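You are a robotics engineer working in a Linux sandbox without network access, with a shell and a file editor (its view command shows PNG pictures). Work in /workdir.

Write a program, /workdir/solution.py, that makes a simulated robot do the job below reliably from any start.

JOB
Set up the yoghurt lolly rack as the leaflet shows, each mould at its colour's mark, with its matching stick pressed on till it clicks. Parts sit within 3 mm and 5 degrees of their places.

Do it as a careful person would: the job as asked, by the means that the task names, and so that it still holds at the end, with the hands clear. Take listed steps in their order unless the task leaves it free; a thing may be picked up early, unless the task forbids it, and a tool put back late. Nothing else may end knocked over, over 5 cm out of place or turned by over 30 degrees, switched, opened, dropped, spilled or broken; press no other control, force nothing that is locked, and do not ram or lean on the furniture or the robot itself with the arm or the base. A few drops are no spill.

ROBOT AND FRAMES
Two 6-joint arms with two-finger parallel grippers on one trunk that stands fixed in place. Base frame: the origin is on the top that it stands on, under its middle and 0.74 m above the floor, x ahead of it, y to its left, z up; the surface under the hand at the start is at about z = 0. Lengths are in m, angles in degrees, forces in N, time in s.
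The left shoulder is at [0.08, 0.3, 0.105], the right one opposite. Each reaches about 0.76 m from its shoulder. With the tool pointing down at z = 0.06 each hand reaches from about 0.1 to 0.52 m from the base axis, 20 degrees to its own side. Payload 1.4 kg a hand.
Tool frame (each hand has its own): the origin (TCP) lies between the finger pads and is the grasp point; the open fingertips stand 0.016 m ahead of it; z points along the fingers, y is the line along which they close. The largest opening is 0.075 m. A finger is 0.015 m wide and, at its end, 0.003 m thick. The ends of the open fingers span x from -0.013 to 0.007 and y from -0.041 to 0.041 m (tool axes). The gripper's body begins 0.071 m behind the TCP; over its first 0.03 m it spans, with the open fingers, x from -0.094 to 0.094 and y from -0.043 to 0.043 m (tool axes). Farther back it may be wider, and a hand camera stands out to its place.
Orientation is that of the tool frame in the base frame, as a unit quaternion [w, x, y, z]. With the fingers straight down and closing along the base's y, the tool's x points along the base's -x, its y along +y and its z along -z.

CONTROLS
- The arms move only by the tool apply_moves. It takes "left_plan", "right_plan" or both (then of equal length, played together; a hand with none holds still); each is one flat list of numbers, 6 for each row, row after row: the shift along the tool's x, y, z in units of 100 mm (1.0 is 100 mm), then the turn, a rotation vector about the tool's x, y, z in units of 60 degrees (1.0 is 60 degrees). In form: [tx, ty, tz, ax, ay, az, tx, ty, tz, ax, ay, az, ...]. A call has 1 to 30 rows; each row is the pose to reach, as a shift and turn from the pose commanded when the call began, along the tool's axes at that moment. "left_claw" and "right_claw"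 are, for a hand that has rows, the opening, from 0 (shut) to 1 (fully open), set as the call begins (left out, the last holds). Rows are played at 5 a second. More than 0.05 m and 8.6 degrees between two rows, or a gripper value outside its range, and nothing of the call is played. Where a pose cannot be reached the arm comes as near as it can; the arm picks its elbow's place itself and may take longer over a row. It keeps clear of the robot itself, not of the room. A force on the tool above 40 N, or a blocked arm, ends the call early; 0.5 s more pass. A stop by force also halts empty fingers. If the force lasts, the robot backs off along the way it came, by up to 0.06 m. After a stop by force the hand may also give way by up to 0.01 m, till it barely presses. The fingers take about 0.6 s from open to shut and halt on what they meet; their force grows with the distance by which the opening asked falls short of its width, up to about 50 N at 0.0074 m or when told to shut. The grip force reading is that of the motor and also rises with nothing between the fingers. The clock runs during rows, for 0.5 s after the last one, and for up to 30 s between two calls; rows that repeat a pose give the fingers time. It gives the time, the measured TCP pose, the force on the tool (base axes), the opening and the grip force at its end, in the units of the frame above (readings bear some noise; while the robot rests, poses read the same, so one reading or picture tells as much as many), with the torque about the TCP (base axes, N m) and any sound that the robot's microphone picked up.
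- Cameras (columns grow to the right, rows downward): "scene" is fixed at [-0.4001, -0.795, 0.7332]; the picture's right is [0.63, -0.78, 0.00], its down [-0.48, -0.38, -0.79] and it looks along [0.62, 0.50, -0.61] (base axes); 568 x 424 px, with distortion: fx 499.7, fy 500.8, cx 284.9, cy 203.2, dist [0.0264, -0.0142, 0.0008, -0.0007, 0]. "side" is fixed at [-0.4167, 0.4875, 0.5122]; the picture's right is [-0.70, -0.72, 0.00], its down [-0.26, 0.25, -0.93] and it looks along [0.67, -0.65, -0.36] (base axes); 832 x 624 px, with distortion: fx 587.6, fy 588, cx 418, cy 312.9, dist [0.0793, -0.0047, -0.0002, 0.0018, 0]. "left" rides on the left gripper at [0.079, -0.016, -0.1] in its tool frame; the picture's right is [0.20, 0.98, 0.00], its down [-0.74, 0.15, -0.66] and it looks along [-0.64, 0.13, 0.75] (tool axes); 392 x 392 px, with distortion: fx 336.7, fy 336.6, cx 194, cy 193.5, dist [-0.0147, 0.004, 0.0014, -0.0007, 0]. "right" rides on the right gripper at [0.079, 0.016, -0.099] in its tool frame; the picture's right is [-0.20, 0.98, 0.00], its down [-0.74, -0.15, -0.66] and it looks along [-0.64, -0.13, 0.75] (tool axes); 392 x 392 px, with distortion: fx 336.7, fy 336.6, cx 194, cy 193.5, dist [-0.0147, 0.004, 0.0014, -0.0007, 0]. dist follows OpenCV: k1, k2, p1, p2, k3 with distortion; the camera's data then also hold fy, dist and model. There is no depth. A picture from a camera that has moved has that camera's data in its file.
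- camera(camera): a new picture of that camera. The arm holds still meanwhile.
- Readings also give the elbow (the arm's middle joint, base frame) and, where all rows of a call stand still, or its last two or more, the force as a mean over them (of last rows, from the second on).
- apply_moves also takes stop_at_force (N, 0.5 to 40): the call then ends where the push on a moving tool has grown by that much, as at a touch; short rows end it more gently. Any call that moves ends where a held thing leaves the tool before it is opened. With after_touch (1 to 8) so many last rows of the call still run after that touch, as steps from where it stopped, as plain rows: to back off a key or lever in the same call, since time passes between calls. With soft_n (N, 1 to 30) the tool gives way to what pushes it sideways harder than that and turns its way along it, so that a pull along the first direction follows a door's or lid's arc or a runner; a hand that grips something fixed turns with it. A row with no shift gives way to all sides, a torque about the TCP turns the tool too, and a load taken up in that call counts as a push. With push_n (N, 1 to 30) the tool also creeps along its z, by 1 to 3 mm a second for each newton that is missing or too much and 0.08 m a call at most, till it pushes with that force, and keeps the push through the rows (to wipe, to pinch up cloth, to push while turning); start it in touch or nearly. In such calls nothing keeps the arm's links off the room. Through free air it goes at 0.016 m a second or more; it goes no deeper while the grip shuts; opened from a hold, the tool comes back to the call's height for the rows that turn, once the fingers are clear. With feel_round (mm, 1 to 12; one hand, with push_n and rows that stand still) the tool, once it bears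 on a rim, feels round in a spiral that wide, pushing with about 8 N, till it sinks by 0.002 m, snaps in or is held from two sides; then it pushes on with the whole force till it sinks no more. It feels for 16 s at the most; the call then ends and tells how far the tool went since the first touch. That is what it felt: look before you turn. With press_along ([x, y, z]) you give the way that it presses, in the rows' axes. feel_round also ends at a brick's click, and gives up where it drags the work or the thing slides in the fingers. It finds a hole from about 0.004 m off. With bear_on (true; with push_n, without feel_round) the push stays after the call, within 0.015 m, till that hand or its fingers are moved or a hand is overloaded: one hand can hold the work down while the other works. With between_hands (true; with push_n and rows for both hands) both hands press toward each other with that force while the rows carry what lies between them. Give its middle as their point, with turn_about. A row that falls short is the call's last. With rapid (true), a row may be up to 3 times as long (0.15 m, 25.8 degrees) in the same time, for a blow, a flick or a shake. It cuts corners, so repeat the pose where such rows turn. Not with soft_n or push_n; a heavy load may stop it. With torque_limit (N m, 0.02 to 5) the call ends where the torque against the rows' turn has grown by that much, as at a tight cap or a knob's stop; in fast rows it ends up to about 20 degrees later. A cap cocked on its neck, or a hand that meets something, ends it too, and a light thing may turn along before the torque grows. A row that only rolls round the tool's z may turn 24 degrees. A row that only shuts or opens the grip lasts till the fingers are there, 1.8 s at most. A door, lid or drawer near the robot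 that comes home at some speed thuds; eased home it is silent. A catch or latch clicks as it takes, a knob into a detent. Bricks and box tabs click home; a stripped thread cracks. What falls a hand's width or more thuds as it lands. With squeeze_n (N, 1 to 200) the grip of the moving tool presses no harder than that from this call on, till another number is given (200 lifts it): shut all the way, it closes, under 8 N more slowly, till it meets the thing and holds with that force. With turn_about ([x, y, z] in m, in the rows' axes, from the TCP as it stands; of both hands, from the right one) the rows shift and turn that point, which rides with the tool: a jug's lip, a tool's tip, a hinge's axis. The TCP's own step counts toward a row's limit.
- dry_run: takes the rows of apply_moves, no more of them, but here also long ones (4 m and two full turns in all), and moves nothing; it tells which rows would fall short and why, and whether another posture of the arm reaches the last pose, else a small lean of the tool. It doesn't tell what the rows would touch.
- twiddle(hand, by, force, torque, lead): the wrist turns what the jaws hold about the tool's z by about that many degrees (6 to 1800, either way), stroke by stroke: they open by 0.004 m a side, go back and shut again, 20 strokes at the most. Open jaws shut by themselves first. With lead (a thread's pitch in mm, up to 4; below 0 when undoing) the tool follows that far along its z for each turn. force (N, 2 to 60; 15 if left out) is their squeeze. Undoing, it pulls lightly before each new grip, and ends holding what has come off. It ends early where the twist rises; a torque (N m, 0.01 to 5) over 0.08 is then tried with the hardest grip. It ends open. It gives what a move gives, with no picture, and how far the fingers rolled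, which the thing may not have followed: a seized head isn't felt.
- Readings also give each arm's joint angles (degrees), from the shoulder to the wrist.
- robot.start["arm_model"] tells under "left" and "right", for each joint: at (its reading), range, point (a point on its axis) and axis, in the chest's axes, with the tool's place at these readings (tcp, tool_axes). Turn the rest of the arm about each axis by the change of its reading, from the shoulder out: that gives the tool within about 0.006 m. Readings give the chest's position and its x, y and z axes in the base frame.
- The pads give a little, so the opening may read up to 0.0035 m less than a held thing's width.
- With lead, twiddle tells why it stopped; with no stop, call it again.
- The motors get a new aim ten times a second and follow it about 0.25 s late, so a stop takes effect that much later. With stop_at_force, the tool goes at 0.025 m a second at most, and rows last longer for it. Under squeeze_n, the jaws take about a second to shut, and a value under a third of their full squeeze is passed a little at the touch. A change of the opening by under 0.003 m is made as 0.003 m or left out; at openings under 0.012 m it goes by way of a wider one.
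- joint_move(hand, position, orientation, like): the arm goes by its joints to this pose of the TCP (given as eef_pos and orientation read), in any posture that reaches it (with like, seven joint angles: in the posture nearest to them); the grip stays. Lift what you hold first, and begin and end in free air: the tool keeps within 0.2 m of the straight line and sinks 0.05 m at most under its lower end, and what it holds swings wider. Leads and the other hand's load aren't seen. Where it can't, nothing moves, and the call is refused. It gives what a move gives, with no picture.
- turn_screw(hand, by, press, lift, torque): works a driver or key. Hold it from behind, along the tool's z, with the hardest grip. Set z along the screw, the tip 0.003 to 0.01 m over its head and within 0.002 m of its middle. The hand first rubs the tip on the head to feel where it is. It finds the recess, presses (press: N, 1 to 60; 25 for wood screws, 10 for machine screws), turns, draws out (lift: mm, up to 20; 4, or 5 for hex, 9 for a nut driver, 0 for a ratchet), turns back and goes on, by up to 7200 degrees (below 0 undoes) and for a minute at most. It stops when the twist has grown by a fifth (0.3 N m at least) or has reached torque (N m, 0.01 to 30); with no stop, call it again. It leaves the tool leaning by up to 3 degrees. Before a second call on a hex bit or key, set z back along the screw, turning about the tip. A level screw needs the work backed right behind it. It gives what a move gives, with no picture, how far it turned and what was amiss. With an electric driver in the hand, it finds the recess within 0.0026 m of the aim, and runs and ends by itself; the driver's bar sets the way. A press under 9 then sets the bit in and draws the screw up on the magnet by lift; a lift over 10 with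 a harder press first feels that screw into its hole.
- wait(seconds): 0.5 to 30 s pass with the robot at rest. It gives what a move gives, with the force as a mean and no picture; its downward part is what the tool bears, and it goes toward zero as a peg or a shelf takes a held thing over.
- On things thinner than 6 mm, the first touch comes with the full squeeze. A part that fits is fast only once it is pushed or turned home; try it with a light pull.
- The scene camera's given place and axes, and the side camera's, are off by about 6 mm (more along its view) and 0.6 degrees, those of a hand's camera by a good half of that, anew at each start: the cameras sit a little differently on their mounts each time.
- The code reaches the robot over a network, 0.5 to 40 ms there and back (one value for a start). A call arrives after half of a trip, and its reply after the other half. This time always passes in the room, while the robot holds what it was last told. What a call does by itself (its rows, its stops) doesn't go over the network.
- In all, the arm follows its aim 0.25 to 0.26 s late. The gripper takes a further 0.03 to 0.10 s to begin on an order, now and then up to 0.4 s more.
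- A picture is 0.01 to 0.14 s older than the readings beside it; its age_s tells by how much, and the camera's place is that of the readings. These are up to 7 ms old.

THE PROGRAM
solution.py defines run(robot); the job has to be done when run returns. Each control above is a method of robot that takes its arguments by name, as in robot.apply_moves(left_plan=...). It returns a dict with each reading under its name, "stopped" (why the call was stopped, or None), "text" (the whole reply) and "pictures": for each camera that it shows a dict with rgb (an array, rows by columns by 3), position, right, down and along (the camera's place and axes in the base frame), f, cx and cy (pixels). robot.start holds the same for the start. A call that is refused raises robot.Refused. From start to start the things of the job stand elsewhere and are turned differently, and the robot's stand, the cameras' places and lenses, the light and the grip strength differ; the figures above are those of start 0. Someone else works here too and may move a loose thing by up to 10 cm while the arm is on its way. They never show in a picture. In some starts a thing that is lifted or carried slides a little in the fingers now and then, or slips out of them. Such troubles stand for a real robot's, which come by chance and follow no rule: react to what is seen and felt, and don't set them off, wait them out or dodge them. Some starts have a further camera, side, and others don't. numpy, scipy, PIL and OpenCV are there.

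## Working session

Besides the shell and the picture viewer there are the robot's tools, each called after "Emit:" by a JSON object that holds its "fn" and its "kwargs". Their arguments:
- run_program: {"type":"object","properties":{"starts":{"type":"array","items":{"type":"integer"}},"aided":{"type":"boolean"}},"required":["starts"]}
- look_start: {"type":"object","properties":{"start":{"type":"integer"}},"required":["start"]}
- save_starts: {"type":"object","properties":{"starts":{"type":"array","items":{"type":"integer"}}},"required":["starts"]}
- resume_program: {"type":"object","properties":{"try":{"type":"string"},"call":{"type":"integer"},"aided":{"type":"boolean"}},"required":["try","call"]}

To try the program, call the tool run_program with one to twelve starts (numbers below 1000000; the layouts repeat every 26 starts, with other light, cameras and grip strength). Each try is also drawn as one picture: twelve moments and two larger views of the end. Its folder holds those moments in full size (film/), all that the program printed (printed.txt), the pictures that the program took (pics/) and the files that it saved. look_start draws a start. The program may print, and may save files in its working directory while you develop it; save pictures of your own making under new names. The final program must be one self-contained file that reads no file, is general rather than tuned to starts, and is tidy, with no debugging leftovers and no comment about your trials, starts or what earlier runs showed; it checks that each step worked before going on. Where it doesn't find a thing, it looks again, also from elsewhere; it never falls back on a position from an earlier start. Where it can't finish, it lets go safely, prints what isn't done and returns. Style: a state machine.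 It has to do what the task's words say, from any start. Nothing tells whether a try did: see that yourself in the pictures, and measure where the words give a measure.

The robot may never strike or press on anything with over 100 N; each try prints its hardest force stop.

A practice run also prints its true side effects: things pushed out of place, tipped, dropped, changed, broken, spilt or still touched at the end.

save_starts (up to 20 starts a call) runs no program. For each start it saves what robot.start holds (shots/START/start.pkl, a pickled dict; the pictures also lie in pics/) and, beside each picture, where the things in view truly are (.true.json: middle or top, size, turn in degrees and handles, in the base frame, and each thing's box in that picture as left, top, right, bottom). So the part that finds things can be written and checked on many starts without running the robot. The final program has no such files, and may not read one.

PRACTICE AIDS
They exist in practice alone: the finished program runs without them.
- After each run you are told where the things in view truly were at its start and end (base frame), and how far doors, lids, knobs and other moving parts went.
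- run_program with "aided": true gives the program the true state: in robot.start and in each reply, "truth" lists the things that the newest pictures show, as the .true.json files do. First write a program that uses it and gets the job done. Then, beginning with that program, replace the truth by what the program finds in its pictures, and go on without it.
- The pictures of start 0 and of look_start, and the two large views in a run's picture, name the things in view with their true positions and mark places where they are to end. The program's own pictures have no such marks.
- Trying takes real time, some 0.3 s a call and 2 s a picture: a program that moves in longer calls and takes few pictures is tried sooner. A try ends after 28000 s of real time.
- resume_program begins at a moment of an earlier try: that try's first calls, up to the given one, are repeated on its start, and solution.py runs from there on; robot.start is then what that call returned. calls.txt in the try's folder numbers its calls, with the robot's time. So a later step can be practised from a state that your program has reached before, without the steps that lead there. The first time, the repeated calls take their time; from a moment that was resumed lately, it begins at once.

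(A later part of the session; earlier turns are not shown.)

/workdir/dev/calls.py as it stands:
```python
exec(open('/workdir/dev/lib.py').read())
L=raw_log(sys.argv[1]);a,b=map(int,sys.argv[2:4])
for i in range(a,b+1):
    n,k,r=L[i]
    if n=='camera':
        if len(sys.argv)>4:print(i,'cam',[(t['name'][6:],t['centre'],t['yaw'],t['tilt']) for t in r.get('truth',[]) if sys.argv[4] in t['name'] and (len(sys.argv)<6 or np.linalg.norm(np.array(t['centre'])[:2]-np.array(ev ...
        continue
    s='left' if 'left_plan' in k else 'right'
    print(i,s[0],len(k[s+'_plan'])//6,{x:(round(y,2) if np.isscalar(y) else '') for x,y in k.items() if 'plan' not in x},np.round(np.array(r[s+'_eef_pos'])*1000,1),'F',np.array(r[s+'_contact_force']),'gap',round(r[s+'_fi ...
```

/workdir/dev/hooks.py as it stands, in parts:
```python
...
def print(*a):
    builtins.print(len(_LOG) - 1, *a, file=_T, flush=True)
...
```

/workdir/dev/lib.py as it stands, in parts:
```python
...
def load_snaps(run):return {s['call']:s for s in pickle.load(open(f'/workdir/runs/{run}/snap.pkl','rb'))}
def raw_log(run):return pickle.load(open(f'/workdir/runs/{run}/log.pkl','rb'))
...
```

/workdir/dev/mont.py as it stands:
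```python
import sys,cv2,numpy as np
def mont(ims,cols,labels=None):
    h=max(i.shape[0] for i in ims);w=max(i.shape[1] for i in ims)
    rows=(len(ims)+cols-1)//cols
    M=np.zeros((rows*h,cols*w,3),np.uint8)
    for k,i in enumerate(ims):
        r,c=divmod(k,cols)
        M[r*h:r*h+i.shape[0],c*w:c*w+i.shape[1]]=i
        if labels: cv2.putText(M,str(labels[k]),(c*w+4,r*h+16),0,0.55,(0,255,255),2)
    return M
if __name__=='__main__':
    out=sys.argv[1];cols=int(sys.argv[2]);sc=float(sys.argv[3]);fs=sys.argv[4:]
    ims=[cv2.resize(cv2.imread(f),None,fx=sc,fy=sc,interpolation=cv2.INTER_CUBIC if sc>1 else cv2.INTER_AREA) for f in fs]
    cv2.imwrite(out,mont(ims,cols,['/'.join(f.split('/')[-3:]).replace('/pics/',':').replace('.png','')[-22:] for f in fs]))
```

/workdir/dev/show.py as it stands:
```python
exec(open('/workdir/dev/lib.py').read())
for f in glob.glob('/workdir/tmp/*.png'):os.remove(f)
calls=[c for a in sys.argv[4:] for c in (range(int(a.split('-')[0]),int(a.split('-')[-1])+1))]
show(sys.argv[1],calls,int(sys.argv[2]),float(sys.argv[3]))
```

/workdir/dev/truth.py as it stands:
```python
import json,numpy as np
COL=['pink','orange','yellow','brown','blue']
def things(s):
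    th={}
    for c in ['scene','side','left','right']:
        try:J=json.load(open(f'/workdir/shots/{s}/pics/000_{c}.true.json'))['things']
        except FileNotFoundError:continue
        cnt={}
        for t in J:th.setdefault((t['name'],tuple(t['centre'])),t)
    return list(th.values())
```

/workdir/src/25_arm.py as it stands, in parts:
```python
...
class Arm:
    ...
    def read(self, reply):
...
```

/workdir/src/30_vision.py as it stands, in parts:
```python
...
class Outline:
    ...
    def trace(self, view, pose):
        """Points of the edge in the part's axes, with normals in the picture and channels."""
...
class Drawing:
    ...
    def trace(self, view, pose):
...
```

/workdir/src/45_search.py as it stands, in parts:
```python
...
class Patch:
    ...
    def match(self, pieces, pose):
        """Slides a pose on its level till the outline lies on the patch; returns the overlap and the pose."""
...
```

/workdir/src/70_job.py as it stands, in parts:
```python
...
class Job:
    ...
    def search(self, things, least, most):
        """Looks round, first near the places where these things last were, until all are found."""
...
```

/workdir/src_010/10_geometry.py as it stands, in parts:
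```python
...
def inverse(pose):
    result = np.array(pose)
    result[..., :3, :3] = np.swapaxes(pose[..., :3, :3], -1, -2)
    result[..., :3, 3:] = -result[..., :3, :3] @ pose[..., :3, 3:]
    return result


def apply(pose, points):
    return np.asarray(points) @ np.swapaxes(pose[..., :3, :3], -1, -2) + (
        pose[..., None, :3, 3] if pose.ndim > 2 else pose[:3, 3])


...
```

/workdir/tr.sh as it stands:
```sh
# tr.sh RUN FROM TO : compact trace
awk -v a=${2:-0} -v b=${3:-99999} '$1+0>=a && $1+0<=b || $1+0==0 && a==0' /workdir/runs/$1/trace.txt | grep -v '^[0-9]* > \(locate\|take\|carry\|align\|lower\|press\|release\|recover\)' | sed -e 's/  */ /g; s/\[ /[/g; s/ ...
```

```bash
cd /workdir && cat src/45_search* 
```

```text
# --------------------------------------------------------------------------
# Finding things whose place is unknown: rough guesses, then fits in all views.
# --------------------------------------------------------------------------

def resting(kind, rotation, support=0.0):
    """A part turned this way with its lowest point on a support, its middle over the origin."""
    corners = apply(rotation, np.vstack(PIECES[kind]))
    x, y, _ = (corners.max(0) + corners.min(0)) / 2
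    return shift(-x, -y, support - corners[:, 2].min()) @ rotation


# How a part may rest: its pose, the span of headings that differ, and how surely it does so.
RESTS = {
    "mould": [(shift(), 180, LEVEL), (resting("mould", turn(X, 92.6 * DEG)), 360, ROUGHLY_LEVEL),
              (resting("mould", turn(Y, 93.7 * DEG)), 360, ROUGHLY_LEVEL)],
    "stick": [(shift(z=BLOCK_HEIGHT + PLUG_DEPTH), 180, ROUGHLY_LEVEL)] + [
        (resting("stick", turn(X, tilt * DEG)), 360, ROUGHLY_LEVEL) for tilt in (74, 90, 112)],
}
TUMBLES = [turn(X, tilt * DEG) @ turn(Z, roll * DEG) for tilt in range(12, 180, 22) for roll in (0, 45, 90, 135)]
TUMBLED = spread(12, 12)


def blobs(mask, least):
    count, labels, stats, centres = cv2.connectedComponentsWithStats(mask.astype(np.uint8))
    order = sorted(range(1, count), key=lambda index: -stats[index, 4])[:8]
    return [(labels == index, centres[index]) for index in order if stats[index, 4] >= least]


def colour_mask(view, colour):
    return (view.features[CHANNELS[colour]] > 0.5) & ~view.covered


def plate_guesses(view, height):
    """Poses of the plate that put its colour marks on patches of their colours."""
    marks = [(index - 2, view.on_level(centre, height + PLATE_THICKNESS))
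             for index, colour in enumerate(COLOURS) for _, centre in blobs(colour_mask(view, colour), 20)]
    guesses = []
    for (i, first), (j, second) in itertools.combinations(marks, 2):
        if i < j and abs(np.linalg.norm(second - first) / ((j - i) * PITCH) - 1) < 0.25:
            x, y, _ = (first + second) / 2
            pose = flat(x, y, np.arctan2(*(second - first)[1::-1]), height) @ shift(-(i + j) / 2 * PITCH, -0.0216)
            support = {k for k, point in marks
                       if np.linalg.norm(apply(pose, (k * PITCH, 0.0216, PLATE_THICKNESS)) - point) < 0.016}
            guesses.append((len(support) + (j - i) / 10, pose))
    return distinct([pose for _, pose in best_of(guesses, len(guesses))], 3)


def distinct(poses, count):
    chosen = []
    for pose in poses:
        if all(np.any(np.greater(difference(pose, other), (0.025, 0.3))) for other in chosen):
            chosen.append(pose)
            if len(chosen) == count:
                break
    return chosen


def probes(kind):
    """Pairs of points of which the first is stronger than the second in the thing's channel."""
    if kind == "base":
        pairs = [((x, 0, 12), other) for x in (-96, -32, 32, 96)
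                 for other in ((x - 32, 0, 10), (x + 32, 0, 10), (x, 33, 7), (x, -33, 7))]
        return np.array(pairs) * MM, "dark"
    length, width = (150, 190) if kind == "block" else (420, 297)
    edge = edge_loop(length, width, 0, (0, 0, 0), "wood", spacing=(length + width) / 9)
    pairs = edge[:, None, :3] + edge[:, None, 3:6] * [[-0.012], [0.012]]
    if kind == "block":
        return np.vstack([pairs, pairs + [0, 0, BLOCK_HEIGHT]]), "wood"
    return apply(SHEET, pairs), "light"


def sweep_guesses(kind, views, spots, headings, known):
    """The poses on the table at which the views together agree best with the thing's probes."""
    pairs, channel = probes(kind)
    scores = np.zeros((len(headings), len(spots)), np.float32)
    for view in views:
        back = inverse(view.pose)
        seen = apply(back, np.c_[spots, np.zeros(len(spots))]).astype(np.float32)
        near = (np.abs(view.project(seen) - view.centre) < 0.8 * view.size).all(1) & (seen[:, 2] > 0.05)
        if not near.any():
            continue
        hidden = view.covered | (shadow(view, shift(), known) > 0)
        feature = np.where(hidden, np.nan, view.features[CHANNELS[channel]])
        camera = np.c_[np.diag(view.focal), view.centre]
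        camera = np.r_[camera, [(0, 0, 1)]].astype(np.float32)
        for row, angle in zip(scores, headings):
            offsets = (apply(turn(Z, angle), pairs.reshape(-1, 3)) @ back[:3, :3].T).astype(np.float32)
            x, y, depth = (camera @ seen[near].T)[..., None] + (camera @ offsets.T)[:, None]
            depth = np.maximum(depth, np.float32(0.01))
            values = cv2.remap(feature, x / depth, y / depth, cv2.INTER_NEAREST, borderValue=np.nan)
            steps = cv2.patchNaNs(values[:, ::2] - values[:, 1::2], 0)
            row[near] += np.clip(steps, -0.8, 0.8).sum(1)
    best = np.unravel_index(np.argsort(-scores, axis=None)[:400], scores.shape)
    return distinct([flat(*spots[spot], headings[angle]) for angle, spot in zip(*best)], 4)


def grid(frame, xs, ys, step):
    x, y = np.meshgrid(np.arange(*xs, step), np.arange(*ys, step))
    return apply(frame, np.c_[x.ravel(), y.ravel(), 0 * x.ravel()])[:, :2]


class Patch:
    """A patch of a part's colour in a view, against which outlines are matched."""

    def __init__(self, view, mask, centre, depth):
        self.view, self.centre = view, centre
        half = 0.075 / depth * view.focal[0]
        self.corner, self.scale = centre - half, 28 / half
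        warp = np.c_[np.eye(2) * self.scale, (0.5 - self.corner) * self.scale - 0.5]
        self.target, self.shown = (cv2.warpAffine(pixels.astype(np.float32), warp, (56, 56))
                                   for pixels in (mask, ~view.covered))
        self.middle = centroid(self.target)

    def draw(self, pieces, pose):
        return shadow(self.view, pose, pieces, self.corner, self.scale, self.target.shape) * self.shown

    def overlap(self, drawn):
        return np.minimum(drawn, self.target).sum() / max(np.maximum(drawn, self.target).sum(), 1)

    def match(self, pieces, pose):
        """Slides a pose on its level till the outline lies on the patch; returns the overlap and the pose."""
        pixel, middle = self.centre, apply(pose, np.vstack(pieces)).mean(0)
        for _ in range(3):
            moved = shift(*(self.view.on_level(pixel, middle[Z]) - middle)) @ pose
            drawn = self.draw(pieces, moved)
            miss = self.middle - centroid(drawn)
            if not drawn.any() or np.abs(miss).max() < 0.7:
                break
            pixel = pixel + miss / self.scale
        return self.overlap(drawn), moved

    def resting_guesses(self, kind):
        """For each way in which a part may rest, the best poses with their overlap and doubt."""
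        for rest, span, doubt in RESTS[kind]:
            pieces = PIECES[kind][::3] if rest[Z, Z] > 0.9 else PIECES[kind]
            matches = [self.match(pieces, turn(Z, angle * DEG) @ rest) for angle in range(0, span, 15)]
            yield from ((*match, doubt) for match in best_of(matches, 2))

    def tumbled_guesses(self, kind, height):
        """The best poses of a part that is turned any way, with its middle at this height."""
        lowered = shift(z=-np.vstack(PIECES[kind])[:, Z].mean())
        matches = [self.match(PIECES[kind], flat(0, 0, angle * DEG, height) @ tumble @ lowered)
                   for tumble in TUMBLES for angle in range(0, 360, 20)]
        return [(*match, TUMBLED) for match in best_of(matches, 8)]


def centroid(mask):
    moments = cv2.moments(mask)
    return np.array([moments["m10"], moments["m01"]]) / max(moments["m00"], 1e-6)


def best_of(rated, count):
    return sorted(rated, key=lambda entry: -entry[0])[:count]


class Finder:
    """Searches a set of views, all taken since anything was last moved."""

    def __init__(self, world, views):
        self.world, self.views = world, views[-PICTURES_KEPT:]

    def merit(self, thing, pose, doubt, source=None):
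        """Refines a guess; returns how well the views bear it out, and the best fit."""
        rough = doubt if doubt is TUMBLED else np.minimum(doubt, spread(7, 7))
        fits = [self.world.fit_at(view, thing, pose, rough) for view in ([source] if source else self.views)]
        first = max(fits, key=lambda fit: fit.count * fit.share ** 2)
        if not first.good(0.5):
            return 0, first
        pose = first.room_pose()
        fits = [first] + [self.world.fit_at(view, thing, pose, np.minimum(doubt, spread(3, 2)))
                          for view in self.views if view is not first.view]
        return sum(min(fit.count, 100) * fit.showing * (fit.share - 0.55) for fit in fits), first

    def accept(self, guesses):
        """Puts a thing at the best of the guesses (thing, pose, doubt, source), if one is good."""
        rated = [(*self.merit(*guess), guess) for guess in guesses]
        merit, fit, guess = max(rated, key=lambda rating: rating[0], default=(0, None, None))
        if merit > 12:
            self.world.put(*guess[:3], fit)
            self.survey([guess[0]])
        return merit > 12

    def survey(self, things):
        """Fits these things in every view, and adjusts."""
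        for view in self.views:
            rough = self.world.aim_error(view) > 0.7 * DEG
            if any([self.world.sight(view, thing).good() for thing in things if thing.place]) and rough:
                self.world.adjust(2)
        self.world.adjust(2)

    def plate(self):
        world, plate = self.world, self.world.plate
        heights = (PLATE_ON_REST, 0, PLATE_ON_POSTS) if world.rest.place else (PLATE_ON_REST,)
        fits = [(world.fit_at(view, plate, pose, np.minimum(LEVEL, spread(3, 3))), height)
                for view in self.views for height in heights for pose in plate_guesses(view, height)]
        fits = [(fit, height) for fit, height in fits if fit.good(0.7) and fit.count > 100]
        if fits:
            best, height = max(fits, key=lambda pair: pair[0].count * pair[0].share ** 3)
            pose = best.room_pose()
            world.put(plate, flat(*pose[:2, 3], heading(pose), height), LEVEL, best)
            self.survey([plate])
            if not world.rest.place:
                world.put(world.rest, shift(z=-height) @ plate.pose, LEVEL)

    def large(self, thing):
        """The base, the block or the leaflet, which stand round the plate."""
        frame = self.world.rest.pose
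        if thing.kind == "leaflet":
            spots = grid(frame, (-0.25, 0.25), (0.02, 0.3), 0.01)
            headings = heading(frame) + np.arange(-24, 25, 2) * DEG
        elif thing.kind == "base":
            spots, headings = grid(frame, (-0.3, 0.3), (-0.4, 0.1), 0.008), np.arange(0, 180, 4) * DEG
        else:
            spots, headings = grid(frame, (-0.7, 0.7), (-0.5, 0.3), 0.012), np.arange(0, 180, 8) * DEG
        others = [other for other in (self.world.plate, self.world.leaflet) if other.place]
        known = [apply(other.pose, other.model.corners) for other in others]
        room = Boxes([part for other in others for part in other.boxes()])
        spots = spots[room.distances(np.c_[spots, np.full(len(spots), 0.015)]).min(0) > 0.035]
        poses = sweep_guesses(thing.kind, self.views, spots, headings, known)
        self.accept([(thing, pose, LEVEL) for pose in poses])

    def recount(self):
        """Makes sure that the base has not been taken to stand one pocket farther along."""
        base = self.world.base
        poses = [base.pose @ shift(step * PITCH) for step in (0, -1, 1)]
        best = np.argmax([self.merit(base, pose, LEVEL)[0] for pose in poses])
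        if best:
            self.accept([(base, poses[best], LEVEL)])

    def patches(self, colour):
        """Patches of a colour that are large enough for a part and not yet explained, largest first."""
        world, found = self.world, []
        for view in self.views:
            world.mask_wood(view)
            explained = cv2.dilate(world.coloured(view, colour), np.ones((7, 7), np.uint8))
            mask = colour_mask(view, colour) & (explained == 0)
            mask = cv2.morphologyEx(mask.astype(np.uint8), cv2.MORPH_CLOSE, np.ones((3, 3), np.uint8))
            for patch, centre in blobs(mask, 60):
                spot = view.on_level(centre, 0.04)
                depth = np.linalg.norm(spot - view.pose[:3, 3])
                area = patch.sum() * depth ** 2 / view.focal.prod()
                if 450e-6 < area < 8000e-6 and world.on_table(spot) and not self.printed(view, patch):
                    rim = cv2.dilate(patch.astype(np.uint8), np.ones((3, 3), np.uint8)).astype(bool) & ~patch
                    whole = view.shows(np.argwhere(rim)[:, ::-1]).mean()
                    found.append((np.sqrt(patch.sum()) * whole ** 4, view, patch, centre, depth))
        return [Patch(*patch[1:]) for patch in best_of(found, 6)]

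    def printed(self, view, patch):
        leaflet = self.world.leaflet
        return leaflet.place and shadow(view, leaflet.pose, leaflet.model.pieces)[patch].mean() > 0.95

    def height_of(self, patch, colour):
        """The height at which the other views show the most of this colour on the ray through a patch."""
        heights, votes = np.arange(0.01, 0.15, 0.004), 0
        points = np.array([patch.view.on_level(patch.centre, height) for height in heights])
        for view in self.views:
            pixels = view.project(apply(inverse(view.pose), points))
            votes = votes + (colour_mask(view, colour)[view.index(pixels)] - 0.3) * view.shows(pixels)
        return heights[votes > votes.max() - 0.1].mean()

    def guesses(self, thing, patch, thorough):
        """Likely poses of a part that shows as this patch, each with its doubt."""
        guesses = list(patch.resting_guesses(thing.kind))
        if thorough and thing.missing:
            guesses += patch.tumbled_guesses(thing.kind, self.height_of(patch, thing.colour))
        least = max(0.45 if thing.missing else 0.6, max(guess[0] for guess in guesses) - 0.15)
        guesses = [guess[1:] for guess in best_of(guesses, 10 if thorough else 4) if guess[0] > least]
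        if self.world.support_of(thing).fitted:
            goal = self.world.goals(thing)[0]
            if patch.overlap(patch.draw(PIECES[thing.kind], goal)) > 0.2:
                guesses += [(goal, JUST_PUT), (shift(z=15 * MM) @ goal, PUSHED)]
        return guesses

    def small(self, colour, thorough=False):
        """The mould and the stick of a colour, if the views do not show them at their places."""
        wanted = [thing for thing in self.world.things if thing.colour == colour and not thing.holder
                  and (thing.missing or not thing.fitted and not any(map(thing.shown_in, self.views)))]
        for rank, patch in enumerate(self.patches(colour) if wanted else ()):
            if self.accept([(thing, *guess, patch.view) for thing in wanted
                            for guess in self.guesses(thing, patch, thorough and rank < 2)]):
                return self.small(colour, thorough)

    def in_hand(self, thing):
        """A part that has turned in the fingers, in the newest view."""
        view, pieces = self.views[-1], PIECES[thing.kind]
        hand = view.pose @ inverse(view.arm.mount)
        twists = np.random.default_rng(0).normal(size=(1500, 6)) * spread(22, (9, 2, 9))
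        centre = view.project(apply(inverse(view.arm.mount) @ thing.grip, np.vstack(pieces)).mean(0))
        patch = Patch(view, colour_mask(view, thing.colour), centre, 0.13)
        grips = [(patch.overlap(patch.draw(pieces, hand @ grip)), grip)
                 for grip in (from_twist(twist) @ thing.grip for twist in twists)]
        fit = max((self.world.fit_held(view, thing, grip, spread(8, 5)) for _, grip in best_of(grips, 6)),
                  key=lambda fit: fit.count * fit.share ** 3)
        if fit.good(0.7):
            thing.fit, thing.grip, thing.misses = fit, view.arm.mount @ fit.pose, 0

    def everything(self, thorough):
        world = self.world
        if world.plate.missing:
            self.plate()
        if world.rest.place:
            for thing in (world.leaflet, world.base, world.block):
                if thing.missing:
                    self.large(thing)
            for colour in COLOURS:
                self.small(colour, thorough)
```

```bash
cd /workdir && sh tr.sh 014_start2 325 392 | cut -c1-130; python dev/calls.py 014_start2 335 391 stick '(0.286,-0.243)' | cut -c1-150
```

```text
325 first look [-0.5 0.1 -0.6 0.3 -0.2 -0.3] (np.int64(128), np.float64(0.87))
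325 plan 1.1 left [2 0 26.] [-0.7 0 -0.7] 8 skew 0 [0.29 -0.24 0.09]
340 press [0.1 0.4 0.1 -20.9 -0.7 -21.3] above 29.8 [0.9 -1.4 -0.6] [0 0 0 0 0 0.] False
341 press [-0.3 0.2 0 -14.7 0.9 -15.] above 21.0 [0.6 -1.5 0.1] [0 0 -0.1 0 0.3 -0.] False
342 press [-0.3 -0.6 0.1 -12.5 0.5 -12.5] above 17.7 [1.3 -1.6 4.3] [-0.1 0.8 -1 0.8 0.3 0.] False
343 press [-0.1 -0.3 0 -12 -0.3 -10.6] above 16.0 [0.1 2.7 6.4] [0 0.9 -0.4 0.4 0.4 0.2] False
344 press [0.2 0.2 0.1 -5.6 0.9 -3.4] above 6.3 [-0.7 1.5 -0.6] [-0.1 0.2 -0.1 0.6 0.3 -0.1] False
345 press [-0.2 -1.1 0.2 -6 -0.1 -2.] above 5.8 [1 -0.1 4.1] [0 0.7 -1.1 2.3 0.1 0.1] False
346 press [-0.1 -0.4 0.2 -5.5 1.3 -2.2] above 5.5 [-0.4 1.3 1.4] [-0.1 0.3 -0.2 2.2 0 0.1] False
347 press [-0.2 -0.3 0.2 -4.8 -0.4 -2.5] above 5.2 [-0.8 1.5 2.3] [0.1 0.3 0.1 2.3 0.3 0.1] False
348 press [0.1 -0.7 0.6 -5.1 0.2 -1.8] above 4.9 [-1.2 0.2 4.7] [-0.1 0.4 0.1 2.9 -0.1 -0.3] False
349 press [0.1 -0.7 0.2 -4.4 0.3 -1.6] above 4.3 [-1.1 2.3 3.] [-0.1 0.5 -0.1 3.6 -0.4 -0.2] False
350 press [-0.1 -0.6 0.3 -4.1 0.4 -1.9] above 4.3 [-0.1 -0.3 4.] [-0.1 0.8 -0.3 4.3 -0.4 -0.3] False
351 press [-0.2 -0.7 0 -4.3 0 -0.7] above 3.6 [-1.1 1.4 4.5] [0 0.9 -0.5 5.2 -0.4 0.] False
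352 press [0 -0.4 -0.1 -3.6 0.2 -0.7] above 3.1 [-1.7 2.4 5.] [0 0.6 0.2 5.1 -0.5 0.3] False
353 press [-0.1 -0.8 0.3 -3.2 0 -1.1] above 3.1 [0 0.4 6.6] [0 1.1 -0.5 6.2 -0.6 0.2] False
354 press [0.1 -0.8 0.3 -3.1 0.9 -1.] above 2.9 [0.5 -1.1 8.3] [-0.1 1.4 -1 7.1 -1 0.1] False
355 press [0 -0.4 0.1 -2.7 0.3 -0.4] above 2.2 [-1 -1.2 9.6] [-0.1 1.4 -0.8 7.4 -1.1 0.1] False
356 press [0 -0.4 0.1 -2 0.7 -0.5] above 1.7 [-0.5 -0.8 10.2] [-0.1 1.5 -0.7 7.6 -1.3 0.1] False
357 press [0.1 -0.5 0.2 -1.6 -0.5 0.2] above 1.0 [-1 -0.5 9.9] [-0.1 1.7 -1 8.2 -1.5 0.2] False
358 press [0.1 -0.2 0.2 -1.5 -1 0.8] above 0.5 [-0.7 2 11.] [0 1.5 -0.2 7.9 -1.6 0.2] False
359 press [0.1 -0.4 0.1 -0.9 0.5 0.3] above 0.5 [0 -0.1 13.1] [0 1.5 0.1 7.9 -1.8 0.1] False
360 press [0.1 -0.7 0 -0.4 0.6 0.5] above -0.1 [0.5 1.1 14.7] [-0.2 1.8 -0.4 8.7 -2.2 0.2] False
361 press [0.1 -0.7 0 -0.2 -0.3 1.3] above -0.8 [-1.2 2.5 15.7] [-0.2 2.2 -0.9 9.5 -2.5 0.3] False
362 press [0.2 -0.5 -0.1 0 -0.3 1.8] above -1.3 [-0.1 2.8 16.2] [-0.2 2.3 -1 9.9 -2.9 0.5] False
363 press [0.1 -0.7 0.1 0.5 -1.3 1.8] above -1.6 [-0.7 2.4 16.5] [-0.1 2.9 -2 11 -3.1 0.7] False
369 yellowS rests [-0.2 7.1 -0.7 -1.2 -1 6.] False False
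369 plan 0.3 right [0 1 27.] [0 -0.3 -1.] 21 skew 0 [0.29 -0.24 0.09]
370 > reach yellowS r 575.9
378 yellowS taken [-0.3 -0.1 0.3 0.9 0.5 0.2] gap 20.0 True
378 press [7.6 -0.7 -2.6 0.8 0.3 -4.1] above 3.6 [0.7 0.6 0.] [0 0 0 0 0 0.] False
379 press [1.8 -0.3 -0.8 0.1 -5.4 -4.4] above 4.2 [-1 -0.2 12.2] [-0.2 0.4 0.4 -0.9 -1.9 0.6] False
380 press [1.1 0 -0.4 -1 -5 -2.9] above 3.1 [-3.4 -1.5 17.6] [0.1 0.4 0.7 -1.4 -2.9 1.3] False
381 press [0.9 -0.4 -0.3 -0.9 -2.6 -1.3] above 1.5 [-1.7 -0.5 20.7] [0 0.6 0.7 -1.4 -3.9 1.6] False
382 press [0.4 -0.5 -0.3 -0.7 -1.7 -0.8] above 1.0 [-3.2 -3.5 23.9] [0 1 0.8 -1.5 -4.4 1.9] False
383 press [0.7 0.2 -0.1 0.5 -1.5 1.1] above -1.2 [-4 -3.1 27.4] [-0.1 0.8 1 -1.8 -5.1 1.9] False
384 press [0.5 0.1 -0.2 1 -1.2 1.9] above -2.1 [-4.3 -3.4 34.8] [-0.3 0.8 1.4 -2.4 -5.6 1.9] False
390 yellowS rests [-1 6.9 -0.2 -3.1 0.4 4.7] True False
390 plan 1.3 right [0 7 35.] [0 -0.7 -0.7] 21 skew 0 [0.29 -0.3 0.09]
390 > reach brownS r
335 l 6 {'stop_at_force': 10} [ 280.4 -245.7  157.9] F [-1.1  1.8  1.5] gap 6.9  
336 cam [('stick', [0.285, -0.245, 0.116], 91.0, 1)]
337 l 2 {} [ 281.3 -248.3  155.6] F [-1.   1.9 -0.4] gap 6.9  
338 l 2 {} [ 280.9 -249.5  155.4] F [-0.5  2.6  0.8] gap 6.9  
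339 l 2 {} [ 280.6 -249.3  151.9] F [ 1.1 -2.1  1.3] gap 6.9  
340 l 2 {} [ 280.3 -247.9  155.3] F [ 0.9 -1.4 -0.6] gap 6.9  
341 l 3 {} [ 281.9 -248.3  146.5] F [ 0.6 -1.5  0.1] gap 6.9  
342 l 2 {} [ 281.6 -248.6  143.2] F [ 1.3 -1.6  4.3] gap 6.9  
343 l 2 {} [ 280.8 -249.6  141.5] F [0.1 2.7 6.4] gap 6.9  
344 l 2 {} [ 281.9 -250.5  131.8] F [-0.7  1.5 -0.6] gap 6.9  
345 l 2 {} [ 281.  -251.8  131.3] F [ 1.  -0.1  4.1] gap 6.9  
346 l 2 {} [ 282.4 -251.3  131. ] F [-0.4  1.3  1.4] gap 6.9  
347 l 2 {} [ 280.7 -250.6  130.7] F [-0.8  1.5  2.3] gap 6.9  
348 l 2 {} [ 282.9 -250.7  130.4] F [-1.2  0.2  4.7] gap 6.9  
349 l 2 {} [ 282.9 -250.3  129.8] F [-1.1  2.3  3. ] gap 6.9  
350 l 2 {} [ 283.  -249.9  129.8] F [-0.1 -0.3  4. ] gap 6.9  
351 l 2 {} [ 282.7 -250.9  129.1] F [-1.1  1.4  4.5] gap 6.9  
352 l 2 {} [ 282.8 -250.5  128.6] F [-1.7  2.4  5. ] gap 6.9  
353 l 2 {} [ 282.7 -249.9  128.6] F [0.  0.4 6.6] gap 6.9  
354 l 2 {} [ 283.5 -249.9  128.4] F [ 0.5 -1.1  8.3] gap 6.9  
355 l 2 {} [ 282.9 -250.   127.7] F [-1.  -1.2  9.6] gap 6.9  
356 l 2 {} [ 283.3 -249.5  127.2] F [-0.5 -0.8 10.2] gap 6.9  
357 l 2 {} [ 282.1 -249.8  126.5] F [-1.  -0.5  9.9] gap 6.9  
358 l 2 {} [ 281.6 -250.2  126. ] F [-0.7  2.  11. ] gap 6.9  
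359 l 2 {} [ 283.1 -249.4  125.9] F [ 0.  -0.1 13.1] gap 6.9  
360 l 2 {} [ 283.2 -249.1  125.4] F [ 0.5  1.1 14.7] gap 6.9  
361 l 2 {} [ 282.3 -249.6  124.7] F [-1.2  2.5 15.7] gap 6.9  
362 l 2 {} [ 282.3 -249.8  124.2] F [-0.1  2.8 16.2] gap 6.9  
363 l 2 {} [ 281.3 -249.5  123.9] F [-0.7  2.4 16.5] gap 6.9  
364 l 5 {} [ 281.4 -252.3  130.8] F [0.4 0.1 3.1] gap 6.9  
365 l 2 {'squeeze_n': 200, 'left_claw': 0.19} [ 281.4 -252.8  131. ] F [ 0.2 -0.5 -0.3] gap 14.0  
366 l 5 {} [ 282.1 -228.4  144.1] F [ 0.6 -1.9  0.2] gap 14.0  
367 cam [('stick', [0.286, -0.248, 0.087], 91.0, 8)]
368 l 5 {} [ 281.6 -226.   219.8] F [-1.1  0.8 -2.1] gap 14.0  
369 cam [('stick', [0.286, -0.248, 0.087], 91.0, 8)]
370 l 22 {} [233.3 378.6 257.4] F [-0.4  1.5  1.3] gap 14.0  
371 r 2 {'squeeze_n': 200, 'right_claw': 0.47} [ 182.6 -444.6  256.8] F [-0.6 -0.1 -0.3] gap 35.0  
372 r 10 {} [ 277.7 -238.3  218.9] F [0.2 0.9 0.6] gap 35.0  
373 cam [('stick', [0.286, -0.248, 0.087], 91.0, 8)]
374 r 4 {} [ 276.6 -238.9  147.7] F [-1.  -1.5 -1.5] gap 35.0  
375 cam [('stick', [0.286, -0.248, 0.087], 91.0, 8)]
376 r 3 {} [ 279.7 -240.7  134.8] F [-0.4  0.7 -0.4] gap 35.0  
377 r 3 {'stop_at_force': 10} [ 285.8 -243.6  121.9] F [0.  0.7 0. ] gap 35.0  
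378 r 2 {'squeeze_n': 200, 'right_claw': 0.0} [ 286.1 -243.1  121.4] F [0.7 0.6 0. ] gap 20.0  
379 r 4 {} [ 286.9 -248.3  122.4] F [-1.  -0.2 12.2] gap 20.0  
380 r 2 {} [ 288.4 -247.8  121.3] F [-3.4 -1.5 17.6] gap 20.0  
381 r 2 {} [ 288.6 -245.1  119.8] F [-1.7 -0.5 20.7] gap 20.0  
382 r 2 {} [ 288.5 -244.2  119.3] F [-3.2 -3.5 23.9] gap 20.0  
383 r 2 {} [ 287.9 -244.   117.1] F [-4.  -3.1 27.4] gap 20.0  
384 r 2 {} [ 287.6 -243.7  116.2] F [-4.3 -3.4 34.8] gap 20.0  
385 r 5 {} [ 289.6 -246.6  120.6] F [-1.6 -0.1 14.2] gap 20.0  
386 r 2 {'squeeze_n': 200, 'right_claw': 0.36} [ 288.9 -245.3  116.6] F [ 0.3 -1.1  1. ] gap 27.1  
387 r 5 {} [ 278.5 -244.   143.2] F [ 0.2 -0.6 -1.8] gap 27.1  
388 cam [('stick', [0.286, -0.248, 0.087], 91.0, 7)]
389 r 5 {} [ 279.4 -244.3  209.6] F [-0.4  0.8 -0.9] gap 27.1  
390 cam [('stick', [0.286, -0.248, 0.087], 91.0, 7)]
391 r 2 {'squeeze_n': 200, 'right_claw': 0.47} [ 279.4 -244.4  209.7] F [-0.4 -0.6  0. ] gap 35.2  
```

```bash
cd /workdir && python dev/show.py 014_start2 3 1.3 325 331 334 336 367 375; cat dev/snap.py; python dev/calls.py 014_start2 322 336 mould '(0.286,-0.243)' | cut -c1-150
```

```text
_SNAP = []; _FITS = []
_follow = World.follow
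def _f(w, view, thing, fit):
    old = thing.pose; r = _follow(w, view, thing, fit)
    if r: print('followed', thing.name, (to_twist(inverse(old) @ thing.pose) / spread(1, 1)).round(1), round(fit.share, 2), round(thing.fit.share, 2))
    return r
World.follow = _f
_accept = Finder.accept
def _a(s, guesses):
    old = {t: t.place for t in s.world.things}; r = _accept(s, guesses)
    for t in s.world.things:
        if t.place is not old[t]: print('found', t.name, t.pose[:3, 3].round(3), 'up %.2f' % t.pose[2, 2], old[t] and 'moved %.0f' % (1000 * difference(t.pose, old[t].pose)[0]))
    return r
Finder.accept = _a
def _note(name):
    f = getattr(World, name)
    def g(w, view, thing):
        fit = f(w, view, thing)
        if fit.count >= 16: _FITS.append(dict(name=thing.name, count=fit.count, share=fit.share, showing=fit.showing, surprise=fit.surprise, good=thing.shown_in(view), pixels=fit.pixels.astype(np.float16), pose=fit.pose, view=id(view)))
        return fit
    setattr(World, name, g)
_note('sight'); _note('sight_held')
_update = World.update
def _u(w, view):
    _FITS.clear(); _update(w, view)
    _SNAP.append(dict(call=_now(), side=view.arm.side, gap=view.gap, errors=[a.errors for a in w.arms], q=[a.q for a in w.arms], camera=view.pose, fits=list(_FITS),
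        things={t.name: dict(pose=t.pose, held=bool(t.holder), lost=t.lost, fitted=t.fitted, grip=t.grip) for t in w.things if t.place or t.holder}))
World.update = _u
322 r 5 {} [ 369.9 -124.4  251.6] F [-1.5 -0.5 -0.4] gap 24.8  
323 l 13 {} [184.3 152.8 255.3] F [ 0.9 -1.   0.2] gap 6.9  
324 r 16 {} [ 234.  -381.9  258.6] F [0.5 0.5 0.7] gap 24.8  
325 cam [('mould', [0.284, -0.243, 0.049], 91.0, 0)]
326 r 6 {} [ 182.6 -444.7  256.8] F [-0.4  1.2 -0.4] gap 24.8  
327 l 16 {} [ 274.2 -206.3  222.1] F [-2.2  2.5 -2. ] gap 6.9  
328 cam [('mould', [0.284, -0.243, 0.049], 91.0, 0)]
329 l 4 {} [ 281.  -243.6  185.8] F [-1.5  2.8 -1.1] gap 6.9  
330 cam [('mould', [0.284, -0.243, 0.049], 91.0, 0)]
331 l 2 {} [ 281.7 -245.7  186.8] F [-0.5  2.4 -1.2] gap 6.9  
332 l 2 {} [ 281.7 -245.7  186.8] F [-0.5  1.9 -1.8] gap 6.9  
333 l 2 {} [ 280.4 -243.8  183. ] F [ 1.2 -2.   0.6] gap 6.9  
334 l 2 {} [ 281.1 -244.9  189.9] F [0.3 0.1 0.1] gap 6.9  
335 l 6 {'stop_at_force': 10} [ 280.4 -245.7  157.9] F [-1.1  1.8  1.5] gap 6.9  
336 cam [('mould', [0.285, -0.244, 0.049], 91.0, 2)]
```

View /workdir/tmp/a.png

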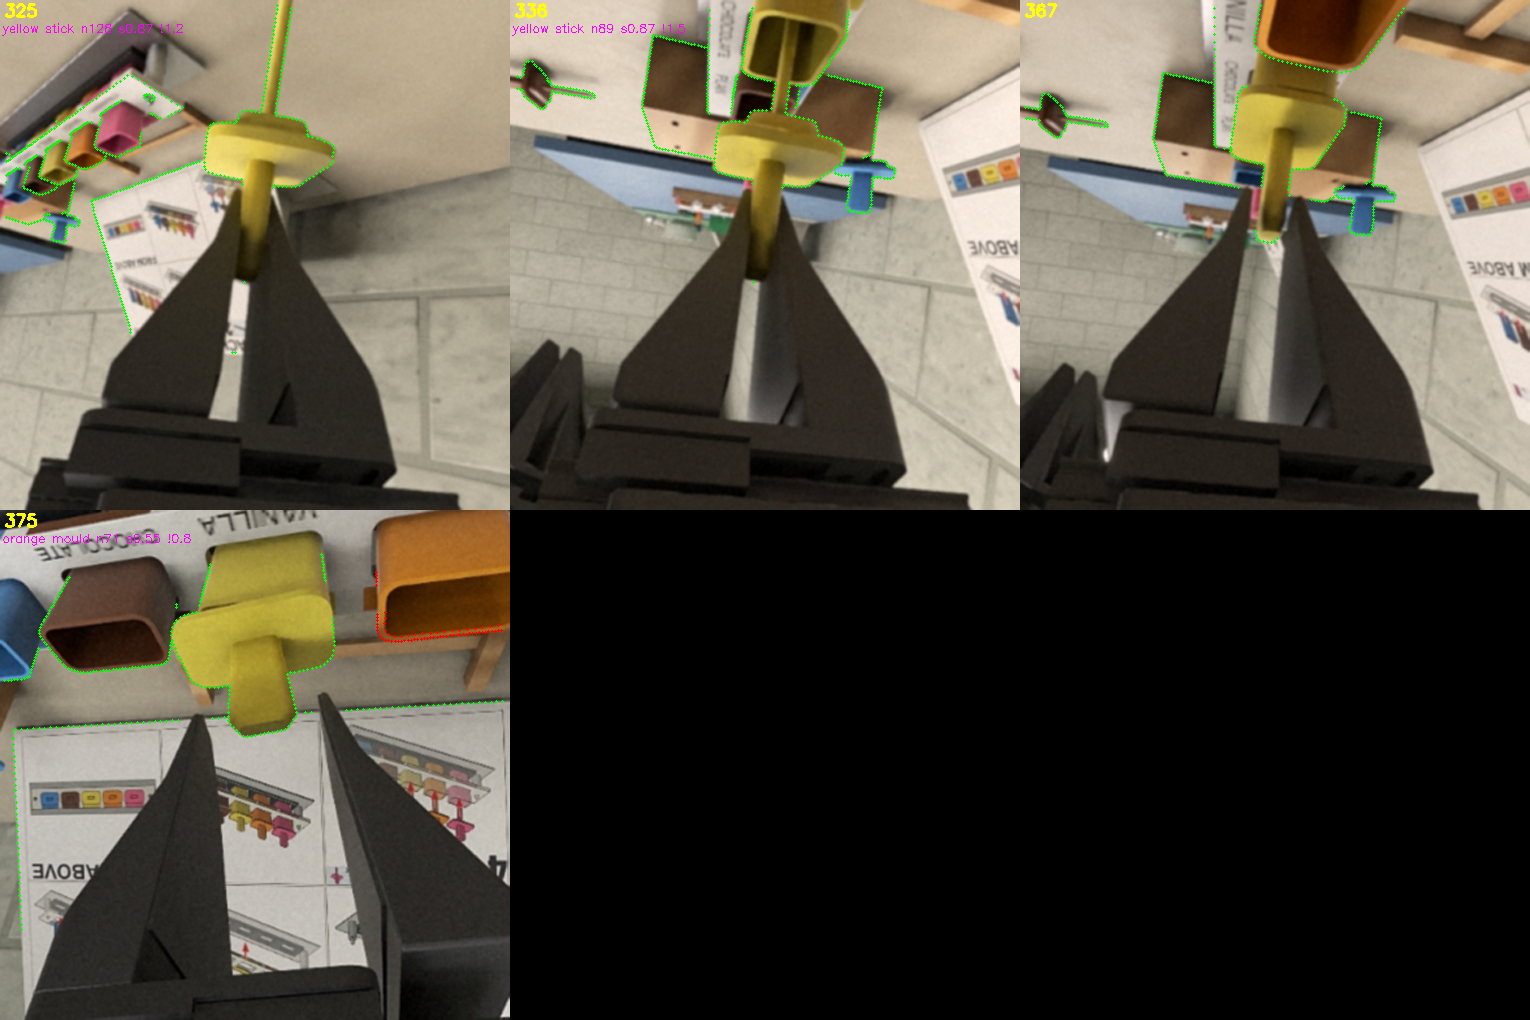

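```bash
cd /workdir && cat > dev/presses.py <<'EOF'
exec(open('/workdir/dev/lib.py').read())
import re
for run in sys.argv[1:]:
    L=raw_log(run);S=load_snaps(run);lines=open(f'/workdir/runs/{run}/trace.txt').read().splitlines()
    for i,l in enumerate(lines):
        m=re.match(r'(\d+) > press (\w+) stick (\w)',l)
        if not m:continue
        c=int(m[1]);cam=max(k for k in S if k<=c);s=S[cam];st=s['things'][m[2]+' stick'];mo=s['things'][m[2]+' mould']
        ps=[]
        for l2 in lines[i+1:]:
            if ' press ' in l2 and '>' not in l2:ps.append(l2)
            elif '> ' in l2:break
        seq=' '.join('%.0f:%.0f'%(float(re.search(r'above (\S+)',p)[1]),float(re.findall(r'\[([^\]]*)\]',p)[1].split()[2])) for p in ps)
        f=[f for f in s['fits'] if f['name']==m[2]+' mould' and f['good']]
        mp=s['camera']@f[0]['pose'] if f else mo['pose']
        est=apply(st['pose'],(0,0,-.008))-apply(mp,(0,0,.0425));est2=apply(st['pose'],(0,0,-.008))-apply(mo['pose'],(0,0,.0425))
        T=L[cam][2].get('truth',[]);ts=min([t for t in T if 'lolly stick' in t['name']],key=lambda t:np.linalg.norm(t['centre']-st['pose'][:3,3]),default=None);tm=min([t for t in T if 'mould' in t['name']],key=lambda t:np.linalg.norm(t['centre'][:2]-mo['pose'][:2,3]),default=None)
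        R=mo['pose'][:3,:3].T
        tr=(R@(np.array(ts['centre'])-tm['centre'])*1000) if ts and tm else np.zeros(3)
        g=inverse(st['grip'])[:3,2].round(1) if st['held'] else 'retaken'
        print(run[-7:],c,m[2],m[3],g,'err view',(R@est*1000-tr).round(0),'all',(R@est2*1000-tr).round(0),ts and (ts['tilt'],tm['tilt']),ps[-1].split()[-1] if ps else '','|',seq[-90:])
EOF
python dev/presses.py 014_start1 014_start2
```

```text
_start1 480 orange l [-0.  -0.5 -0.9] err view [ 1. -2.  1.] all [ 1. -2.  1.] (4, 0) True | 30:-0 22:-1 15:1 10:-0 6:-1 4:-0 3:3 2:2 2:4 1:6 1:6 0:8 -1:9
_start1 552 yellow l [ 0.5 -0.  -0.9] err view [2. 1. 2.] all [2. 0. 1.] (1, 0) True | 28:2 21:-0 13:1 10:0 5:1 4:4 3:6 2:6 2:6 0:10
_start1 623 brown r [-0.  -0.5 -0.9] err view [1. 3. 2.] all [1. 2. 2.] (2, 0) False | 30:-0 22:1 15:-0 10:-0 8:2 7:6 5:9 4:15 4:15 3:21 3:23 1:24 0:29 -0:32
_start1 664 pink r [-0.3 -0.  -1. ] err view [-1.  1.  1.] all [-1.  0.  2.] (1, 0) True | 30:2 22:2 15:2 10:3 7:4 6:6 4:9 2:8
_start1 701 blue r [ 0.  -0.3 -0.9] err view [-1.  1.  1.] all [-1.  0.  1.] (1, 1) True | 30:1 24:7 16:7 11:6 7:7 5:6 2:7 0:9
_start2 340 yellow l [-0.7  0.  -0.7] err view [2. 0. 0.] all [1. 0. 0.] (1, 2) False | 1 6:4 6:1 5:2 5:5 4:3 4:4 4:4 3:5 3:7 3:8 2:10 2:10 1:10 0:11 0:13 -0:15 -1:16 -1:16 -2:16
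_start2 378 yellow r retaken err view [2. 1. 0.] all [ 1. -1.  1.] (8, 0) False | 4:0 4:12 3:18 2:21 1:24 -1:27 -2:35
_start2 448 orange r [-0.  -0.9 -0.5] err view [-0. -2.  1.] all [-0. -1.  0.] (1, 0) True | 30:1 25:4 22:6 17:6 14:6 11:6 9:6 7:7 5:6 2:6 1:8 -0:8 -3:7
_start2 490 pink r [ 0.  -0.2 -1. ] err view [-1.  1.  1.] all [-1.  0.  0.] (0, 0) True | 30:-0 24:7 17:7 11:6 7:7 4:7 3:7 0:11
_start2 529 blue r [ 0.  -0.3 -0.9] err view [-0.  2.  1.] all [0. 1. 1.] (1, 0) True | 30:-0 24:8 16:8 11:7 7:7 5:5 2:7 1:7
_start2 570 brown r [-0.  -0.7 -0.7] err view [0. 1. 0.] all [-1.  0.  0.] (1, 0) False |  20:7 18:6 14:4 12:7 12:8 12:7 12:7 11:7 11:7 11:7 11:7 11:7 11:8 11:7 11:7 11:6 11:7 11:7
_start2 605 brown r retaken err view [-2.  0.  5.] all [-2.  0.  5.] (6, 11) False | 19:-0 15:9 13:20 10:24 9:30 8:36
_start2 638 brown r [ 0.  -0.4 -0.9] err view [-1. -0.  7.] all [-1. -0.  7.] (1, 10) False | 30:-0 23:0 16:-0 14:14 11:17 10:24 8:24 7:29 7:30 6:34
_start2 673 brown r [-0.  -0.3 -0.9] err view [-1.  0.  6.] all [-1.  0.  6.] (1, 9) False | 30:-0 22:0 15:4 15:12 11:20 10:22 8:29 7:35
_start2 711 brown r [ 0.  -0.4 -0.9] err view [-2. -1.  7.] all [-2. -1.  7.] (1, 10) False | 30:0 22:0 15:4 14:13 11:16 10:22 8:24 8:27 7:31 7:32
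_start2 804 brown r [ 0.  -0.6 -0.8] err view [-1. -7. -1.] all [-1. -7. -1.] (14, 11) False | :4 8:8 8:9 8:14 8:11 8:12 8:10 7:11 7:12 7:11 7:10 7:10 6:12 6:11 6:12 6:12 6:11 6:12 6:10
_start2 869 yellow r retaken err view [-0.  1.  0.] all [-1. -1.  1.] (8, 0) False | 4:0 5:12 4:17 2:20 1:24 -1:28 -2:32
_start2 890 yellow r retaken err view [1. 2. 1.] all [0. 1. 1.] (3, 0) False | 2:-0 1:6 -0:9 -2:17 -3:20 -4:23 -6:27 -6:32
_start2 913 yellow r retaken err view [-0.  1.  1.] all [-0.  1.  1.] (1, 0) False | 1:2 1:7 0:14 -1:21 -2:22 -5:26 -5:32
_start2 934 yellow r retaken err view [0. 1. 1.] all [ 0. -0.  1.] (0, 0) False | 0:0 -0:6 -1:13 -3:16 -4:21 -4:24 -6:27 -7:30 -7:32 -9:34
_start2 957 yellow r retaken err view [-0.  2.  1.] all [-0.  2.  1.] (1, 0) False | 2:-1 1:8 0:12 -0:19 -3:18 -3:24 -5:26 -6:34
_start2 978 yellow r retaken err view [1. 1. 1.] all [1. 0. 1.] (0, 0) False | 0:1 -0:9 -0:15 -3:18 -3:21 -5:25 -6:31 -7:35
_start2 1000 yellow r retaken err view [-0.  1. -0.] all [ 0.  0. -0.] (0, 0) False | 0:-0 -0:6 -1:9 -2:13 -3:11 -4:18 -4:23 -6:22 -7:27 -8:30 -8:32 -8:36
_start2 1025 yellow r retaken err view [-0.  1.  0.] all [0. 1. 0.] (1, 0) False | 0:-1 -0:6 -1:11 -2:14 -3:16 -4:19 -5:24 -6:24 -7:31 -8:33
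_start2 1048 yellow r retaken err view [ 0.  0. -0.] all [ 0.  0. -0.] (0, 0) False | 0:0 -0:6 -1:11 -2:15 -3:17 -4:20 -4:24 -6:24 -7:28 -7:33
_start2 1071 yellow r retaken err view [ 0.  2. -0.] all [1. 0. 0.] (0, 0) False | 0:-0 -0:7 -1:11 -2:20 -4:24 -5:26 -6:32
```

```bash
cd /workdir && python - <<'EOF'
exec(open('/workdir/dev/lib.py').read())
for run in ('014_start1','014_start2'):
    L=raw_log(run)
    print(run,[(i,r['heard']) for i,(n,k,r) in enumerate(L) if r.get('heard')])
L=raw_log('014_start2')
print(L[503][2]['truth'][5]);print(L[497][2]['text'])
EOF
python dev/calls.py 014_start1 618 642 stick '(0.232,-0.23)' | cut -c1-150;  python dev/calls.py 014_start1 618 642 mould '(0.232,-0.23)' | grep cam
```

```text
014_start1 [(492, 'snap'), (561, 'snap'), (638, 'snap'), (671, 'snap'), (708, 'snap')]
014_start2 [(460, 'snap'), (497, 'snap'), (536, 'snap'), (881, 'snap')]
{'name': 'lolly mould', 'centre': [0.287, -0.307, 0.049], 'size': [0.048, 0.027, 0.085], 'yaw': -89.0, 'tilt': 0, 'foot_top_z': [0.006, 0.091]}
time_s: 724.4
left_eef_pos: [0.2335, 0.3784, 0.2573]
left_orientation: [0.286, -0.204, 0.934, 0.062]
left_contact_force: [-0.3, 0.2, 0.0]
left_ft_torque: [0.03, -0.03, -0.01]
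left_finger_gap: 0.014
left_grasp_force: 0.0
left_joint angles: [-24.2, -30.0, 0.0, 98.0, 78.0, 90.3, 0.4]
left_elbow: [-0.0421, 0.2542, 0.334]
right_eef_pos: [0.2835, -0.1172, 0.1175]
right_orientation: [0.102, 0.004, 0.995, 0.008]
right_contact_force: [-1.0, -0.7, 11.0]
right_ft_torque: [-0.09, 0.03, -0.02]
right_finger_gap: 0.02
right_grasp_force: 54.0
right_joint angles: [37.7, 2.0, 0.0, 103.3, 64.9, 96.5, 37.6]
right_elbow: [0.083, -0.282, 0.369]
right joints allow a turn about the tool's z of: [80.0, -160.0]
chest position: [-0.0002, 0.0, 0.1051]
chest axes: [[1.0, 0.0, 0.0001], [0.0, 1.0, 0.0], [-0.0001, 0.0, 1.0]]
heard: snap
618 r 2 {} [ 235.5 -235.2  175. ] F [-0.7  0.2 -0.6] gap 20.0  
619 r 2 {} [ 234.4 -234.1  174.8] F [ 1.2  0.  -0.3] gap 19.9  
620 r 5 {'stop_at_force': 10} [ 233.8 -235.5  144. ] F [-0.7 -0.2 -0.4] gap 19.9  
621 cam [('stick', [0.233, -0.232, 0.112], 83.0, 2)]
622 r 2 {} [ 234.6 -235.1  143.3] F [ 0.2 -0.3  0.9] gap 19.9  
623 r 2 {} [ 235.1 -234.9  143.7] F [-0.3  0.4 -0.3] gap 19.9  
624 r 3 {} [ 234.7 -235.   135.8] F [ 0.  -0.1  1. ] gap 19.9  
625 r 2 {} [ 236.  -234.4  128.6] F [ 0.5  0.  -0.2] gap 19.9  
626 r 2 {} [ 234.4 -235.   124.1] F [-0.1  0.1 -0.3] gap 19.9  
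627 r 2 {} [ 235.8 -234.4  121.4] F [-0.4  0.3  2.3] gap 19.9  
628 r 2 {} [ 236.9 -234.   120.5] F [-1.4  0.2  6.1] gap 19.9  
629 r 2 {} [ 236.9 -234.5  118.5] F [-2.3  0.5  9.2] gap 19.9  
630 r 2 {} [ 237.3 -234.5  117.9] F [-3.9  0.5 15.3] gap 19.9  
631 r 2 {} [ 237.2 -234.6  117.6] F [-3.6  0.5 15.3] gap 19.9  
632 r 2 {} [ 237.3 -234.5  117.1] F [-4.3  0.6 21. ] gap 19.9  
633 r 2 {} [ 237.  -234.2  116.6] F [-6.2 -0.4 22.7] gap 19.9  
634 r 2 {} [ 236.  -234.7  114.8] F [-5.9 -1.5 24.2] gap 19.9  
635 r 2 {} [ 236.4 -234.7  114. ] F [-8.3 -1.5 28.9] gap 19.8  
636 r 2 {} [ 236.7 -235.   113.6] F [-8.2 -0.6 32.1] gap 19.8  
637 r 5 {} [ 238.7 -234.1  117.2] F [-3.9  0.2 11.5] gap 19.8  
638 r 2 {'squeeze_n': 200, 'right_claw': 0.36} [ 237.4 -234.5  114.8] F [ 0.7 -0.6 -0.5] gap 26.8  snap
639 r 5 {} [ 222.3 -232.2  139. ] F [-0.1 -0.2  0.2] gap 26.8  
640 cam [('stick', [0.232, -0.23, 0.084], 84.0, 0)]
641 r 5 {} [ 223.7 -231.9  205.4] F [-0.9  0.2 -0.3] gap 26.8  
642 cam [('stick', [0.232, -0.23, 0.084], 84.0, 0)]
621 cam [('mould', [0.232, -0.23, 0.049], 85.0, 0)]
640 cam [('mould', [0.232, -0.23, 0.049], 84.0, 0)]
642 cam [('mould', [0.232, -0.23, 0.049], 84.0, 0)]
```

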